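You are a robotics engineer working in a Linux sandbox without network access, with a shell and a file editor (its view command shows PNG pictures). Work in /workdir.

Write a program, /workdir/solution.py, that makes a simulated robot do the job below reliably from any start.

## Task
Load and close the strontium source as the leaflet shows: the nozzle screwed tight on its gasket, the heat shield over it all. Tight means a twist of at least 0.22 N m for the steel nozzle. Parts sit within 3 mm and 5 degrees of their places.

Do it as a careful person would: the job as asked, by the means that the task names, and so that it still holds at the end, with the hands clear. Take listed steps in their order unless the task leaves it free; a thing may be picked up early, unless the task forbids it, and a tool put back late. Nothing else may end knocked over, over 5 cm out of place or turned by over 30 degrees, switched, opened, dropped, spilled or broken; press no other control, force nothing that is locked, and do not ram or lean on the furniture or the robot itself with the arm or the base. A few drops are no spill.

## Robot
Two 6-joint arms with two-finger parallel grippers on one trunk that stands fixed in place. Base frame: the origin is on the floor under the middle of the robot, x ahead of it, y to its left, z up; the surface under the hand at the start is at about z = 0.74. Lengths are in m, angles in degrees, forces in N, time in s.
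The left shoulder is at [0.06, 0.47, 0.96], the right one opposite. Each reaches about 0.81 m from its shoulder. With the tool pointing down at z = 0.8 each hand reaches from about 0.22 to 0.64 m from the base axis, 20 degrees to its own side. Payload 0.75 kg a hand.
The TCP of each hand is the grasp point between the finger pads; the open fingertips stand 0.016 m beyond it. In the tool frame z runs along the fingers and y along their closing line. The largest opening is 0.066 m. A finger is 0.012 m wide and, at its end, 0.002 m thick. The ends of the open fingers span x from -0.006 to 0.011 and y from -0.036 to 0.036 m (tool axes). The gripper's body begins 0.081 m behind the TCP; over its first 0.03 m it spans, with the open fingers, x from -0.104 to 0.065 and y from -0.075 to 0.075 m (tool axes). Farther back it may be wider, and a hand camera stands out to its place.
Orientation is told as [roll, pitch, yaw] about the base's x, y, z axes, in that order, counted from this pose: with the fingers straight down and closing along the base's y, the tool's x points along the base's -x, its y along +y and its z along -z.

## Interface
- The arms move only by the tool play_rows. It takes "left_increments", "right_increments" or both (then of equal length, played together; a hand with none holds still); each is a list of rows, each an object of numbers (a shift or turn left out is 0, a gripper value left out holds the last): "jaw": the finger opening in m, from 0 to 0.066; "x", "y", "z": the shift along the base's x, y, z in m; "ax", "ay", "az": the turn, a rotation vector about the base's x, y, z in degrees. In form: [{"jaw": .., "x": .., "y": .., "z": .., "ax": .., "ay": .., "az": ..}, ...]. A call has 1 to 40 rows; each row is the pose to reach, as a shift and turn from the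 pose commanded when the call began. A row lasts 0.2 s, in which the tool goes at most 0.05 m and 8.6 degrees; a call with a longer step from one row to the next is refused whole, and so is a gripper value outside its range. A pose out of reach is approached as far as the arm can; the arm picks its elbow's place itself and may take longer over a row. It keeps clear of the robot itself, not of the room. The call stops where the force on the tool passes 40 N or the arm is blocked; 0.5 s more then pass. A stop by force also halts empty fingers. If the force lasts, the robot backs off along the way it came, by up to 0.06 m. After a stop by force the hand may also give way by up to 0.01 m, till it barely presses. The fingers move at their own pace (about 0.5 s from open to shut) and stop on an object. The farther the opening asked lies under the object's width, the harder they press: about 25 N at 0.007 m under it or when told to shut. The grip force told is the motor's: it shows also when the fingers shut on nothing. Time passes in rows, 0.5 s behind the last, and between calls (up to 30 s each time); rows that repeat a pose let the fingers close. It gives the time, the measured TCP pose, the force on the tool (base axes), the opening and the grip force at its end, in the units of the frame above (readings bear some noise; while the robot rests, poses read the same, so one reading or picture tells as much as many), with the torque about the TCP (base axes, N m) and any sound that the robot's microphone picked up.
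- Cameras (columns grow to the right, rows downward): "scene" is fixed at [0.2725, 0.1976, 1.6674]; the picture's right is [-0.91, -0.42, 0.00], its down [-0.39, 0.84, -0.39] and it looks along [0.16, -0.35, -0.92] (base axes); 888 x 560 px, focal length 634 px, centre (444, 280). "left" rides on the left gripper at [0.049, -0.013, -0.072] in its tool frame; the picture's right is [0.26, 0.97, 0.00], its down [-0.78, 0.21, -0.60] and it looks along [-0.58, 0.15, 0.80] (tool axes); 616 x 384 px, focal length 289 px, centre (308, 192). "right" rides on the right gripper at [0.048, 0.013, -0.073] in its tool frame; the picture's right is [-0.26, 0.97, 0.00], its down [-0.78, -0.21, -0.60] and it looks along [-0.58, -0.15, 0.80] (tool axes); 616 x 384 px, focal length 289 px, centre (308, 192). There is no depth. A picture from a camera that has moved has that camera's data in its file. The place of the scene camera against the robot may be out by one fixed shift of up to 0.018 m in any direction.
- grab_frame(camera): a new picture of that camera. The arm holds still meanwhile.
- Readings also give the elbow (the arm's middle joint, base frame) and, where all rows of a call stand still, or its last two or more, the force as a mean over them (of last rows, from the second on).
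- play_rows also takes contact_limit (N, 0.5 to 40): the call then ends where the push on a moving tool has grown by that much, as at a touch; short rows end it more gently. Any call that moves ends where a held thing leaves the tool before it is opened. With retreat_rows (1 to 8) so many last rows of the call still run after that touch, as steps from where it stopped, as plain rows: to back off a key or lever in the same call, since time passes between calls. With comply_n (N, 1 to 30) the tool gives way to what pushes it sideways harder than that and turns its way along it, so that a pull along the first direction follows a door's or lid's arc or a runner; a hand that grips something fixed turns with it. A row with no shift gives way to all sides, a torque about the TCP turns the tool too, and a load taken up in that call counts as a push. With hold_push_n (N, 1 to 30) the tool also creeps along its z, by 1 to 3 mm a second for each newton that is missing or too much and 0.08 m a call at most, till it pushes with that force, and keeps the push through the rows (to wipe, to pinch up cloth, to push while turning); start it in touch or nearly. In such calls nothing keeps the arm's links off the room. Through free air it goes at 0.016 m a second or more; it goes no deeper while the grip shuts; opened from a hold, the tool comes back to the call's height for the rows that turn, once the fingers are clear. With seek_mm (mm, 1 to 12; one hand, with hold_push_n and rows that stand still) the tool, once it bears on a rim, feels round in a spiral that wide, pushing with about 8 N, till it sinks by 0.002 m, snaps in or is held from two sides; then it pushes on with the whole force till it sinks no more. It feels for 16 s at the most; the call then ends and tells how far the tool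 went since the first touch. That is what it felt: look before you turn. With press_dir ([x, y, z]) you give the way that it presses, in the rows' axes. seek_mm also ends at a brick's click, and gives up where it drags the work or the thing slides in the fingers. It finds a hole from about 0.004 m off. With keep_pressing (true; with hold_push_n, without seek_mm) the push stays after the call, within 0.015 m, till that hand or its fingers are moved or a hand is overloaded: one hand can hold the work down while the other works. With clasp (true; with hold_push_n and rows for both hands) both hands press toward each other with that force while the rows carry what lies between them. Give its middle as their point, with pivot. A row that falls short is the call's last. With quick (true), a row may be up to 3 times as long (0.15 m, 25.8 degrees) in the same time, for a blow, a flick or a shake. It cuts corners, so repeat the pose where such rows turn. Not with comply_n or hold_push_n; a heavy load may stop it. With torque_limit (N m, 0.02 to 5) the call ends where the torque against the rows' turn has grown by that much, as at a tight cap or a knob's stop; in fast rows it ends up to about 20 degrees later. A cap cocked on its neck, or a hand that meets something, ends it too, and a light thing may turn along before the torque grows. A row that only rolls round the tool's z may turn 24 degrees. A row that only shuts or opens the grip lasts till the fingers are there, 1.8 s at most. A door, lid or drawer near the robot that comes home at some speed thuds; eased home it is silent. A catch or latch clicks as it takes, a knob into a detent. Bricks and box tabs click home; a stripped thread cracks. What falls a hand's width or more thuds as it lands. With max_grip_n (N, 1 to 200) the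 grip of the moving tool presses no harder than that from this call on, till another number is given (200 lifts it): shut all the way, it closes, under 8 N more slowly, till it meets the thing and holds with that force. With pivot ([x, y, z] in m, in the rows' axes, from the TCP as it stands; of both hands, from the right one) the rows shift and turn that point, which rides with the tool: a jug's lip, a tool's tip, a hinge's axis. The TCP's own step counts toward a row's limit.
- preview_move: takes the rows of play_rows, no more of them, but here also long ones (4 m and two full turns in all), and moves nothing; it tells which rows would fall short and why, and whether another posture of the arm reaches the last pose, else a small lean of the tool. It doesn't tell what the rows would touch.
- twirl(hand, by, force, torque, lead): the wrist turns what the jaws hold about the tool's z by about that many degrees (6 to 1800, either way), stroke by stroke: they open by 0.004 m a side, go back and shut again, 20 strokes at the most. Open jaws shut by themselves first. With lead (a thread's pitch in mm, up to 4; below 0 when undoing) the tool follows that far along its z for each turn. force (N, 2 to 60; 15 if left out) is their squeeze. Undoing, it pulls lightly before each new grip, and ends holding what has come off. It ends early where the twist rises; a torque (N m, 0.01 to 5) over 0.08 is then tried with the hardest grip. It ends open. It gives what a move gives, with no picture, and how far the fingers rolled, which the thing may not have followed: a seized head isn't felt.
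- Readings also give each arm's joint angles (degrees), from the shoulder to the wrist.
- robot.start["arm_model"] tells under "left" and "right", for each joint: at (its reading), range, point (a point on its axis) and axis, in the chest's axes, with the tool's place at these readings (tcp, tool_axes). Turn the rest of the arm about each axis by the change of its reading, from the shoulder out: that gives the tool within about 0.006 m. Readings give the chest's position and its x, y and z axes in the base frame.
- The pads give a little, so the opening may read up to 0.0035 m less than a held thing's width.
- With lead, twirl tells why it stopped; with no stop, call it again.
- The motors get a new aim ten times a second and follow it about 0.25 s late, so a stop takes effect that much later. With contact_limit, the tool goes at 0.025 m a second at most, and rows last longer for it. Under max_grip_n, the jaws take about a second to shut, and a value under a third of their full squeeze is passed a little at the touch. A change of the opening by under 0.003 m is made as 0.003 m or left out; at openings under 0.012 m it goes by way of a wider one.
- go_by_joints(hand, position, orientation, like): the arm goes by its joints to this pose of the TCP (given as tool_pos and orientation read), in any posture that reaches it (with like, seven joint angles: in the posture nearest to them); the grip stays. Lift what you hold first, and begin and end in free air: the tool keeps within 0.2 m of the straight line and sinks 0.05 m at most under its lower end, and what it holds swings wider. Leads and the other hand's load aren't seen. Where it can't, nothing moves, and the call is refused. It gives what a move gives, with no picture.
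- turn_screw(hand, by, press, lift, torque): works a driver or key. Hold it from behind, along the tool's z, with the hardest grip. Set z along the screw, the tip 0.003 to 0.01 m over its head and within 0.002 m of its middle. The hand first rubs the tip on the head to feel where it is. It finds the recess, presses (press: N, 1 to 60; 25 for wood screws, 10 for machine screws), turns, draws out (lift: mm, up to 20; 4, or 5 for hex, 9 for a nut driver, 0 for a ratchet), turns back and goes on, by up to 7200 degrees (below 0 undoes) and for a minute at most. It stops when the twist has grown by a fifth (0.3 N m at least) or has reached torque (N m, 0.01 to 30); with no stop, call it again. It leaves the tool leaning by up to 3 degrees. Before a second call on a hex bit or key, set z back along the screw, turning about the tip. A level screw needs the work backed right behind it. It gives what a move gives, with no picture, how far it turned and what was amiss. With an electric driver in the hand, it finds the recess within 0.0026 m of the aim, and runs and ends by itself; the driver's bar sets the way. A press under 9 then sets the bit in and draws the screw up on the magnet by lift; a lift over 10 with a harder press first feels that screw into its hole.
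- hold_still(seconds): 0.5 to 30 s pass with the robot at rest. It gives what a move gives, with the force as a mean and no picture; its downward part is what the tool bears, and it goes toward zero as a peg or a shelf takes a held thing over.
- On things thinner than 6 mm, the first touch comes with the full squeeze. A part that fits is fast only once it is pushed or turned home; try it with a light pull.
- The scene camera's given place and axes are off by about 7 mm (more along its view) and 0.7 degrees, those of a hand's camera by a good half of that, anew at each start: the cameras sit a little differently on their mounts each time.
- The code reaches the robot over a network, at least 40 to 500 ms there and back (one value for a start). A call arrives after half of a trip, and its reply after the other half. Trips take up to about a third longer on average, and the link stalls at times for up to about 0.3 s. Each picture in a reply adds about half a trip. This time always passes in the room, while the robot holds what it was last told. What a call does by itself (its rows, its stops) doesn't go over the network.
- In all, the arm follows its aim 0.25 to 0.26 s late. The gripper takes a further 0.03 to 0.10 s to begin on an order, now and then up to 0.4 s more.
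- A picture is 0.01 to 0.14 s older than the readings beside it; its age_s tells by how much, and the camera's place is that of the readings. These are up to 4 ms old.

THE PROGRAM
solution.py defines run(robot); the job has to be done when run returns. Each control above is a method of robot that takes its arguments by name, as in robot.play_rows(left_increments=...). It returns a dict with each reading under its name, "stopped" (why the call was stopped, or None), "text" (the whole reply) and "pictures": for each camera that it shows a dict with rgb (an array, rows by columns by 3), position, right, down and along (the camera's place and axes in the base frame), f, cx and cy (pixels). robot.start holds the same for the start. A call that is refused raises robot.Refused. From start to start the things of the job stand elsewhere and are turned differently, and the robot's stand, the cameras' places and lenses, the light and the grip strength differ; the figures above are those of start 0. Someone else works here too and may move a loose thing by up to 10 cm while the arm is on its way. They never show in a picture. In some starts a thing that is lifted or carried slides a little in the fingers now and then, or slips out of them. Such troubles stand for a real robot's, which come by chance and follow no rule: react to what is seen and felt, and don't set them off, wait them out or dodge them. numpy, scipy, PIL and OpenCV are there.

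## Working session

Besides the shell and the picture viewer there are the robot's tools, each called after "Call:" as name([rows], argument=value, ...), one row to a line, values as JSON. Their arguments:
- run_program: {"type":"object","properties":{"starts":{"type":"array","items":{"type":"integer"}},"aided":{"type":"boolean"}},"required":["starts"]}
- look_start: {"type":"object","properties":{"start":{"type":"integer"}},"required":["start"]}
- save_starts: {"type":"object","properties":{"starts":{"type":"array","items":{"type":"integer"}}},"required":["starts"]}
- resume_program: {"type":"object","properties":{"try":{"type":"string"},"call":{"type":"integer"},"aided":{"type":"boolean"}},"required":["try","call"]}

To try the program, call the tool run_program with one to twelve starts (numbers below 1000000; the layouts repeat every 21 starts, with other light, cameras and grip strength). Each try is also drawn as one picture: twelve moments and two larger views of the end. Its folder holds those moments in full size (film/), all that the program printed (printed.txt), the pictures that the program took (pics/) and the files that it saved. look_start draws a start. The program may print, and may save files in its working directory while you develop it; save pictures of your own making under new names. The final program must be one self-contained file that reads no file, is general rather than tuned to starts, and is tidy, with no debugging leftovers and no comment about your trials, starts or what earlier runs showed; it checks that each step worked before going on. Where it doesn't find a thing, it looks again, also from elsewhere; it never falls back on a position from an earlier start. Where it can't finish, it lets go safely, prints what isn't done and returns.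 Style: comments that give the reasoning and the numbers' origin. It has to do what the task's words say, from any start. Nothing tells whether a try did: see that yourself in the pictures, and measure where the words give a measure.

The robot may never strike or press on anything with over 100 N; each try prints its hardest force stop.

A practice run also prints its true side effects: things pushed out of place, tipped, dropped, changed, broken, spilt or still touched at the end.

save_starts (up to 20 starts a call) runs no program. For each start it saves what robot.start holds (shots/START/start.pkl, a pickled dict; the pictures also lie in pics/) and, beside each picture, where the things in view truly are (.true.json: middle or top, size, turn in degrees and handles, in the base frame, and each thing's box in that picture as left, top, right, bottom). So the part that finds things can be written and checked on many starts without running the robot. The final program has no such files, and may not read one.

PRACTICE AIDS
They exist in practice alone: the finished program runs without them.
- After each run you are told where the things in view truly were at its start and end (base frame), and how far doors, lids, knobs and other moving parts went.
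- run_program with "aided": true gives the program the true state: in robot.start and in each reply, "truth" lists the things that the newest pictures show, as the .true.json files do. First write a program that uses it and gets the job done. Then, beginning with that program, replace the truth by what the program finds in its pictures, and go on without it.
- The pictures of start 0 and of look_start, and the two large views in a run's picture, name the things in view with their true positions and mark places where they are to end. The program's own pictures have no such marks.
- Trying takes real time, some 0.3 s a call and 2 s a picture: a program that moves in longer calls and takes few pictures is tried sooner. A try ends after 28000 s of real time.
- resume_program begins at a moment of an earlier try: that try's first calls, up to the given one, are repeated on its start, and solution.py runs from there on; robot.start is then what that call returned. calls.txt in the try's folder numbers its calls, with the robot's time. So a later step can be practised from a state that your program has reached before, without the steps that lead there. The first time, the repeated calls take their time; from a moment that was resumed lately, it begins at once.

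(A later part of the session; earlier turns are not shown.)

Call:
run_program(starts=[1,5,8,9,10,12,15,17,19,20,35,37], aided=true)

```text
start 1: the program ran to its end; ended at 1337 s after 838 calls; force stops 0; side effects: none; picture: runs/015_start1/film.png
truly, at the start (base frame, m): cartridge heater middle [0.421, -0.135, 0.763], turned -37.0 degrees; cartridge heater middle [0.431, 0.128, 0.763], turned 12.0 degrees; white crucible middle [0.357, 0.182, 0.764], turned 127.0 degrees; strontium slug middle [0.493, 0.086, 0.771], turned -91.0 degrees; nozzle gasket middle [0.319, -0.123, 0.759], turned -94.0 degrees; heat shield middle [0.368, -0.272, 0.797], turned -133.0 degrees; steel nozzle middle [0.506, -0.257, 0.757], turned 62.0 degrees; gasket peg middle [0.319, -0.123, 0.751], turned -94.0 degrees; loading block middle [0.494, 0.143, 0.751], turned -91.0 degrees; blue patch lead middle [0.371, -0.445, 0.743]; blue plug middle [0.481, -0.412, 0.746], turned -90.0 degrees; blue plug middle [0.481, -0.478, 0.746], turned -90.0 degrees; source leaflet middle [0.723, -0.126, 0.873], turned -107.0 degrees
truly, at the end (base frame, m): heat shield middle [0.475, -0.035, 0.835], turned -81.0 degrees; blue patch lead middle [0.371, -0.445, 0.743]; blue plug middle [0.481, -0.478, 0.746], turned -90.0 degrees; yellow plug middle [0.481, -0.553, 0.746], turned -90.0 degrees; blue plug middle [0.481, -0.412, 0.746], turned -90.0 degrees
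the nozzle cannot be made out in the fingers
the nozzle cannot be made out in the fingers
the nozzle cannot be made out in the fingers
the nozzle has shifted in the fingers
the nozzle cannot be made out in the fingers
the nozzle cannot be made out in the fingers
the right arm was stopped: stopped in row 6 (right hand): the held thing left the tool; the commanded pose is now the measured one
The source is loaded and closed.

start 5: the program ran to its end; ended at 1137 s after 675 calls; force stops 0; side effects: none; picture: runs/015_start5/film.png
truly, at the start (base frame, m): cartridge heater middle [0.351, 0.043, 0.763], turned -51.0 degrees; cartridge heater middle [0.547, 0.165, 0.763], turned -56.0 degrees; white crucible middle [0.43, 0.124, 0.764], turned -93.0 degrees; strontium slug middle [0.495, 0.06, 0.771], turned -88.0 degrees; nozzle gasket middle [0.383, -0.229, 0.759], turned -66.0 degrees; heat shield middle [0.329, -0.023, 0.797], turned -177.0 degrees; steel nozzle middle [0.491, -0.23, 0.757], turned -173.0 degrees; loading block middle [0.494, 0.117, 0.751], turned -88.0 degrees; gasket peg middle [0.383, -0.229, 0.751], turned -66.0 degrees; blue patch lead middle [0.371, -0.495, 0.743]; blue plug middle [0.481, -0.462, 0.746], turned -90.0 degrees
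truly, at the end (base frame, m): heat shield middle [0.475, -0.084, 0.835], turned 174.0 degrees; steel nozzle middle [0.475, -0.085, 0.842], turned -162.0 degrees; blue patch lead middle [0.371, -0.495, 0.743]; blue plug middle [0.481, -0.528, 0.746], turned -90.0 degrees; blue plug middle [0.481, -0.462, 0.746], turned -90.0 degrees; yellow plug middle [0.481, -0.603, 0.746], turned -90.0 degrees
the gasket has shifted in the fingers
the right arm was stopped: stopped in row 6 (right hand): the held thing left the tool; the commanded pose is now the measured one
the right arm was stopped: stopped in row 5 (right hand): the held thing left the tool; the commanded pose is now the measured one
The source is loaded and closed.

start 8: the program ran to its end; ended at 1076 s after 618 calls; force stops 0; side effects: none; picture: runs/015_start8/film.png
truly, at the start (base frame, m): cartridge heater middle [0.495, 0.083, 0.763], turned 71.0 degrees; cartridge heater middle [0.529, 0.186, 0.763], turned 146.0 degrees; white crucible middle [0.468, 0.007, 0.764], turned -138.0 degrees; strontium slug middle [0.571, -0.007, 0.771], turned -77.0 degrees; nozzle gasket middle [0.367, -0.213, 0.759], turned -79.0 degrees; heat shield middle [0.49, -0.239, 0.797], turned 168.0 degrees; steel nozzle middle [0.315, -0.141, 0.757], turned 157.0 degrees; loading block middle [0.559, 0.049, 0.751], turned -77.0 degrees; gasket peg middle [0.367, -0.213, 0.751], turned -79.0 degrees; blue plug middle [0.481, -0.462, 0.746], turned -90.0 degrees; blue patch lead middle [0.371, -0.495, 0.743]
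truly, at the end (base frame, m): heat shield middle [0.475, -0.085, 0.835], turned -179.0 degrees; steel nozzle middle [0.475, -0.085, 0.842], turned 83.0 degrees; blue patch lead middle [0.371, -0.495, 0.743]; blue plug middle [0.481, -0.528, 0.746], turned -90.0 degrees; blue plug middle [0.481, -0.462, 0.746], turned -90.0 degrees; yellow plug middle [0.481, -0.603, 0.746], turned -90.0 degrees
The source is loaded and closed.

start 9: the program ran to its end; ended at 1095 s after 650 calls; force stops 0; side effects: none; picture: runs/015_start9/film.png
truly, at the start (base frame, m): cartridge heater middle [0.384, 0.381, 0.763], turned 160.0 degrees; cartridge heater middle [0.471, 0.288, 0.763], turned -138.0 degrees; white crucible middle [0.373, 0.099, 0.764], turned 159.0 degrees; strontium slug middle [0.384, 0.215, 0.771], turned -72.0 degrees; nozzle gasket middle [0.403, -0.014, 0.759], turned -87.0 degrees; heat shield middle [0.504, -0.082, 0.797], turned 28.0 degrees; steel nozzle middle [0.431, -0.185, 0.757], turned -178.0 degrees; gasket peg middle [0.403, -0.014, 0.751], turned -87.0 degrees; loading block middle [0.367, 0.269, 0.751], turned -72.0 degrees; blue plug middle [0.481, -0.262, 0.746], turned -90.0 degrees; blue patch lead middle [0.371, -0.295, 0.743]; blue plug middle [0.481, -0.328, 0.746], turned -90.0 degrees; source leaflet middle [0.701, 0.076, 0.873], turned -89.0 degrees; yellow plug middle [0.481, -0.403, 0.746], turned -90.0 degrees
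truly, at the end (base frame, m): heat shield middle [0.475, 0.115, 0.835], turned 68.0 degrees; blue patch lead middle [0.371, -0.295, 0.743]; yellow plug middle [0.481, -0.403, 0.746], turned -90.0 degrees; loading block middle [0.367, 0.269, 0.751], turned -72.0 degrees; blue plug middle [0.481, -0.328, 0.746], turned -90.0 degrees
the gasket is not to be found
The source is loaded and closed.

start 10: the program did not end by itself; ended at 87 s after 32 calls; force stops 0; side effects: none; picture: runs/015_start10/film.png
truly, at the start (base frame, m): cartridge heater middle [0.324, 0.088, 0.763], turned -62.0 degrees; cartridge heater middle [0.358, 0.088, 0.763], turned 154.0 degrees; white crucible middle [0.606, 0.155, 0.764], turned -84.0 degrees; strontium slug middle [0.503, 0.212, 0.771], turned -102.0 degrees; nozzle gasket middle [0.372, -0.044, 0.759], turned -95.0 degrees; heat shield middle [0.517, -0.152, 0.797], turned -49.0 degrees; steel nozzle middle [0.3, -0.02, 0.757], turned 24.0 degrees; gasket peg middle [0.372, -0.044, 0.751], turned -95.0 degrees; loading block middle [0.514, 0.267, 0.751], turned -102.0 degrees; blue plug middle [0.481, -0.312, 0.746], turned -90.0 degrees; blue patch lead middle [0.371, -0.345, 0.743]; blue plug middle [0.481, -0.378, 0.746], turned -90.0 degrees
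truly, at the end (base frame, m): cartridge heater middle [0.324, 0.088, 0.763], turned -62.0 degrees; cartridge heater middle [0.358, 0.088, 0.763], turned 154.0 degrees; white crucible middle [0.606, 0.155, 0.764], turned -84.0 degrees; strontium slug middle [0.503, 0.212, 0.771], turned -102.0 degrees; nozzle gasket middle [0.372, -0.044, 0.759], turned -95.0 degrees; heat shield middle [0.517, -0.152, 0.797], turned -49.0 degrees; steel nozzle middle [0.3, -0.02, 0.757], turned 24.0 degrees; blue patch lead middle [0.371, -0.345, 0.743]; yellow plug middle [0.481, -0.453, 0.746], turned -90.0 degrees; blue plug middle [0.481, -0.378, 0.746], turned -90.0 degrees

start 12: the program ran to its end; ended at 1003 s after 564 calls; force stops 5, the hardest at 72 N; side effects: none; picture: runs/015_start12/film.png
truly, at the start (base frame, m): cartridge heater middle [0.379, 0.059, 0.763], turned -161.0 degrees; cartridge heater middle [0.303, 0.038, 0.763], turned 92.0 degrees; white crucible middle [0.427, -0.049, 0.764], turned -147.0 degrees; strontium slug middle [0.453, 0.21, 0.771], turned -112.0 degrees; nozzle gasket middle [0.337, -0.058, 0.759], turned -59.0 degrees; heat shield middle [0.481, -0.212, 0.797], turned -130.0 degrees; steel nozzle middle [0.325, 0.12, 0.757], turned -51.0 degrees; gasket peg middle [0.337, -0.058, 0.751], turned -59.0 degrees; blue plug middle [0.481, -0.312, 0.746], turned -90.0 degrees; blue patch lead middle [0.371, -0.345, 0.743]; loading block middle [0.474, 0.263, 0.751], turned -112.0 degrees; blue plug middle [0.481, -0.378, 0.746], turned -90.0 degrees; yellow plug middle [0.481, -0.453, 0.746], turned -90.0 degrees; source leaflet middle [0.699, 0.094, 0.873], turned -88.0 degrees
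truly, at the end (base frame, m): cartridge heater middle [0.475, 0.092, 0.806], turned -180.0 degrees; cartridge heater middle [0.475, 0.038, 0.806], turned 58.0 degrees; white crucible middle [0.475, 0.065, 0.817], turned -114.0 degrees; strontium slug middle [0.475, 0.065, 0.825], turned -144.0 degrees; nozzle gasket middle [0.475, 0.065, 0.829], turned -37.0 degrees; heat shield middle [0.481, -0.212, 0.797], turned -130.0 degrees; steel nozzle middle [0.314, 0.112, 0.758], turned -138.0 degrees; blue patch lead middle [0.371, -0.345, 0.743]; yellow plug middle [0.481, -0.453, 0.746], turned -90.0 degrees; blue plug middle [0.481, -0.378, 0.746], turned -90.0 degrees; blue plug middle [0.481, -0.312, 0.746], turned -90.0 degrees
the left arm was stopped: stopped in row 1 (left hand): the arm was blocked (hand on something outside); the commanded pose is now the measured one
the left arm was stopped: stopped in row 12 (left hand): the force on the tool passed its limit at 50 N (the readings are from after the stop); the commanded pose is now the measured one
the left arm was stopped: stopped in row 12 (left hand): the force on the tool passed its limit at 44 N (the readings are from after the stop); the commanded pose is now the measured one
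the left arm was stopped: stopped in row 10 (left hand): the force on the tool passed its limit at 56 N (the readings are from after the stop); the commanded pose is now the measured one
the fingers have missed the nozzle
the left arm was stopped: stopped in row 13 (left hand): the force on the tool passed its limit at 72 N (the readings are from after the stop); the commanded pose is now the measured one
the nozzle is not to be found
the nozzle is not to be found
Giving up: the nozzle could not be put in.
Not done: the nozzle is not in, the shield is not in, the nozzle is not tight.

start 15: the program ran to its end; ended at 907 s after 639 calls; force stops 0; side effects: none; picture: runs/015_start15/film.png
truly, at the start (base frame, m): cartridge heater middle [0.616, 0.063, 0.763], turned -158.0 degrees; cartridge heater middle [0.57, 0.234, 0.763], turned 23.0 degrees; white crucible middle [0.419, 0.234, 0.764], turned 6.0 degrees; strontium slug middle [0.487, 0.21, 0.771], turned -99.0 degrees; nozzle gasket middle [0.392, -0.037, 0.759], turned -121.0 degrees; heat shield middle [0.536, -0.213, 0.797], turned 134.0 degrees; steel nozzle middle [0.486, -0.099, 0.757], turned -9.0 degrees; gasket peg middle [0.392, -0.037, 0.751], turned -121.0 degrees; loading block middle [0.496, 0.266, 0.751], turned -99.0 degrees; blue patch lead middle [0.371, -0.345, 0.743]; blue plug middle [0.481, -0.312, 0.746], turned -90.0 degrees
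truly, at the end (base frame, m): heat shield middle [0.475, 0.065, 0.835], turned -170.0 degrees; steel nozzle middle [0.475, 0.065, 0.842], turned 163.0 degrees; blue patch lead middle [0.371, -0.345, 0.743]; yellow plug middle [0.481, -0.453, 0.746], turned -90.0 degrees; blue plug middle [0.481, -0.378, 0.746], turned -90.0 degrees; blue plug middle [0.481, -0.312, 0.746], turned -90.0 degrees
The source is loaded and closed.

start 17: the program ran to its end; ended at 1220 s after 646 calls; force stops 0; side effects: none; picture: runs/015_start17/film.png
truly, at the start (base frame, m): cartridge heater middle [0.502, 0.144, 0.763], turned -57.0 degrees; cartridge heater middle [0.418, -0.16, 0.763], turned 66.0 degrees; white crucible middle [0.493, 0.19, 0.764], turned 54.0 degrees; strontium slug middle [0.432, 0.125, 0.771], turned -88.0 degrees; nozzle gasket middle [0.314, -0.075, 0.759], turned -61.0 degrees; heat shield middle [0.615, 0.04, 0.797], turned -33.0 degrees; steel nozzle middle [0.326, -0.217, 0.757], turned 33.0 degrees; loading block middle [0.43, 0.182, 0.751], turned -88.0 degrees; gasket peg middle [0.314, -0.075, 0.751], turned -61.0 degrees
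truly, at the end (base frame, m): cartridge heater middle [0.475, -0.008, 0.806], turned -110.0 degrees; cartridge heater middle [0.475, -0.062, 0.806], turned 82.0 degrees; white crucible middle [0.475, -0.035, 0.817], turned 0.0 degrees; strontium slug middle [0.475, -0.035, 0.825], turned -137.0 degrees; nozzle gasket middle [0.475, -0.035, 0.829], turned -24.0 degrees; heat shield middle [0.615, 0.04, 0.797], turned -33.0 degrees; steel nozzle middle [0.326, -0.217, 0.757], turned 33.0 degrees
the fingers have missed the nozzle
the right arm was stopped: stopped in row 3 (right hand): the arm was blocked; the commanded pose is now the measured one
the right arm was stopped: stopped in row 14 (right hand): the arm was blocked; the commanded pose is now the measured one
the right arm was stopped: stopped in row 17 (right hand): the arm was blocked (hand on something outside); the commanded pose is now the measured one
the nozzle is not to be found
the nozzle is not to be found
the nozzle is not to be found
the nozzle is not to be found
Giving up: the nozzle could not be put in.
Not done: the nozzle is not in, the shield is not in, the nozzle is not tight.

start 19: the program ran to its end; ended at 278 s after 101 calls; force stops 5, the hardest at 49 N; side effects: src heater0 is still touched; picture: runs/015_start19/film.png
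truly, at the start (base frame, m): cartridge heater middle [0.527, 0.08, 0.763], turned -72.0 degrees; cartridge heater middle [0.549, 0.038, 0.763], turned 158.0 degrees; white crucible middle [0.312, -0.182, 0.764], turned 27.0 degrees; strontium slug middle [0.386, 0.107, 0.771], turned -81.0 degrees; nozzle gasket middle [0.445, -0.183, 0.759], turned -66.0 degrees; heat shield middle [0.34, -0.009, 0.797], turned -26.0 degrees; steel nozzle middle [0.542, -0.173, 0.757], turned 83.0 degrees; gasket peg middle [0.445, -0.183, 0.751], turned -66.0 degrees; loading block middle [0.377, 0.163, 0.751], turned -81.0 degrees; blue patch lead middle [0.371, -0.445, 0.743]; blue plug middle [0.481, -0.412, 0.746], turned -90.0 degrees; blue plug middle [0.481, -0.478, 0.746], turned -90.0 degrees
truly, at the end (base frame, m): cartridge heater middle [0.5, 0.23, 0.807], turned -108.0 degrees; cartridge heater middle [0.549, 0.038, 0.763], turned 158.0 degrees; white crucible middle [0.312, -0.182, 0.764], turned 27.0 degrees; strontium slug middle [0.386, 0.107, 0.771], turned -81.0 degrees; nozzle gasket middle [0.445, -0.183, 0.759], turned -66.0 degrees; heat shield middle [0.34, -0.009, 0.797], turned -26.0 degrees; steel nozzle middle [0.542, -0.173, 0.757], turned 83.0 degrees; loading block middle [0.377, 0.163, 0.751], turned -81.0 degrees; blue patch lead middle [0.371, -0.445, 0.743]; source leaflet middle [0.747, -0.073, 0.873], turned -93.0 degrees; blue plug middle [0.481, -0.478, 0.746], turned -90.0 degrees; yellow plug middle [0.481, -0.553, 0.746], turned -90.0 degrees; blue plug middle [0.481, -0.412, 0.746], turned -90.0 degrees; gasket peg middle [0.445, -0.183, 0.751], turned -66.0 degrees
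the first heater cannot be made out in the fingers
the first heater cannot be made out in the fingers
the first heater cannot be made out in the fingers
the left arm was stopped: stopped in row 7 (left hand): the force on the tool passed its limit at 40 N (the readings are from after the stop); the commanded pose is now the measured one
the first heater cannot be made out in the fingers
the first heater cannot be made out in the fingers
the first heater cannot be made out in the fingers
the left arm was stopped: stopped in row 7 (left hand): the force on the tool passed its limit at 49 N (the readings are from after the stop); the commanded pose is now the measured one
Giving up: the first heater could not be put in.
Not done: the first heater is not in, the second heater is not in, the crucible is not in, the slug is not in, the gasket is not in, the nozzle is not in, the shield is not in, the nozzle is not tight.

start 20: the program ran to its end; ended at 995 s after 614 calls; force stops 0; side effects: none; picture: runs/015_start20/film.png
truly, at the start (base frame, m): cartridge heater middle [0.452, -0.039, 0.763], turned -140.0 degrees; cartridge heater middle [0.452, 0.157, 0.763], turned -29.0 degrees; white crucible middle [0.622, 0.167, 0.764], turned 147.0 degrees; strontium slug middle [0.409, 0.218, 0.771], turned -107.0 degrees; nozzle gasket middle [0.316, 0.002, 0.759], turned -100.0 degrees; heat shield middle [0.57, -0.046, 0.797], turned -175.0 degrees; steel nozzle middle [0.382, -0.154, 0.757], turned 101.0 degrees; loading block middle [0.426, 0.272, 0.751], turned -107.0 degrees; gasket peg middle [0.316, 0.002, 0.751], turned -100.0 degrees; blue patch lead middle [0.371, -0.345, 0.743]; blue plug middle [0.481, -0.378, 0.746], turned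 -90.0 degrees; source leaflet middle [0.787, 0.123, 0.873], turned -84.0 degrees
truly, at the end (base frame, m): heat shield middle [0.475, 0.065, 0.835], turned -173.0 degrees; blue patch lead middle [0.371, -0.345, 0.743]; yellow plug middle [0.481, -0.453, 0.746], turned -90.0 degrees; blue plug middle [0.481, -0.378, 0.746], turned -90.0 degrees; loading block middle [0.426, 0.273, 0.751], turned -106.0 degrees; blue plug middle [0.481, -0.312, 0.746], turned -90.0 degrees
The source is loaded and closed.

start 35: the program ran to its end; ended at 1719 s after 868 calls; force stops 0; side effects: none; picture: runs/015_start35/film.png
truly, at the start (base frame, m): cartridge heater middle [0.417, 0.142, 0.763], turned -97.0 degrees; cartridge heater middle [0.566, -0.098, 0.763], turned 98.0 degrees; white crucible middle [0.359, 0.013, 0.764], turned 141.0 degrees; strontium slug middle [0.498, 0.051, 0.771], turned -115.0 degrees; nozzle gasket middle [0.371, -0.181, 0.759], turned -126.0 degrees; heat shield middle [0.485, -0.249, 0.797], turned 93.0 degrees; steel nozzle middle [0.396, -0.294, 0.757], turned 6.0 degrees; gasket peg middle [0.371, -0.181, 0.751], turned -126.0 degrees; loading block middle [0.522, 0.102, 0.751], turned -115.0 degrees; blue patch lead middle [0.371, -0.495, 0.743]; blue plug middle [0.481, -0.462, 0.746], turned -90.0 degrees
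truly, at the end (base frame, m): cartridge heater middle [0.475, -0.112, 0.806], turned -82.0 degrees; cartridge heater middle [0.475, -0.058, 0.806], turned 131.0 degrees; white crucible middle [0.475, -0.085, 0.817], turned 118.0 degrees; strontium slug middle [0.475, -0.085, 0.825], turned -152.0 degrees; nozzle gasket middle [0.475, -0.085, 0.829], turned -92.0 degrees; heat shield middle [0.485, -0.249, 0.797], turned 93.0 degrees; steel nozzle middle [0.396, -0.294, 0.757], turned 6.0 degrees
the gasket has shifted in the fingers
the fingers have missed the nozzle
the nozzle is not to be found
the nozzle is not to be found
the nozzle is not to be found
the nozzle is not to be found
the nozzle is not to be found
the nozzle is not to be found
the nozzle is not to be found
Giving up: the nozzle could not be put in.
Not done: the nozzle is not in, the shield is not in, the nozzle is not tight.

start 37: the program ran to its end; ended at 1077 s after 420 calls; force stops 0; side effects: none; picture: runs/015_start37/film.png
truly, at the start (base frame, m): cartridge heater middle [0.361, 0.184, 0.763], turned 131.0 degrees; cartridge heater middle [0.603, 0.196, 0.763], turned 37.0 degrees; white crucible middle [0.576, 0.141, 0.764], turned 131.0 degrees; strontium slug middle [0.522, 0.221, 0.771], turned -78.0 degrees; nozzle gasket middle [0.466, -0.121, 0.759], turned -61.0 degrees; heat shield middle [0.558, -0.092, 0.797], turned -7.0 degrees; steel nozzle middle [0.318, 0.027, 0.757], turned -102.0 degrees; gasket peg middle [0.466, -0.121, 0.751], turned -61.0 degrees; loading block middle [0.509, 0.276, 0.751], turned -78.0 degrees; blue patch lead middle [0.371, -0.345, 0.743]; blue plug middle [0.481, -0.378, 0.746], turned -90.0 degrees
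truly, at the end (base frame, m): cartridge heater middle [0.475, 0.038, 0.806], turned 141.0 degrees; cartridge heater middle [0.475, 0.092, 0.806], turned 5.0 degrees; white crucible middle [0.475, 0.065, 0.817], turned 120.0 degrees; strontium slug middle [0.475, 0.065, 0.825], turned -90.0 degrees; nozzle gasket middle [0.475, 0.064, 0.829], turned 1.0 degrees; heat shield middle [0.558, -0.092, 0.797], turned -7.0 degrees; steel nozzle middle [0.369, 0.067, 0.732], turned 42.0 degrees; blue patch lead middle [0.371, -0.345, 0.743]; yellow plug middle [0.481, -0.453, 0.746], turned -90.0 degrees; blue plug middle [0.481, -0.378, 0.746], turned -90.0 degrees; blue plug middle [0.481, -0.312, 0.746], turned -90.0 degrees
the left arm was stopped: stopped in row 5 (left hand): the held thing left the tool; the commanded pose is now the measured one
no hand can take the nozzle where it is
no hand can take the nozzle where it is
no hand can take the nozzle where it is
no hand can take the nozzle where it is
no hand can take the nozzle where it is
no hand can take the nozzle where it is
the nozzle is not to be found
Giving up: the nozzle could not be put in.
Not done: the nozzle is not in, the shield is not in, the nozzle is not tight.
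```

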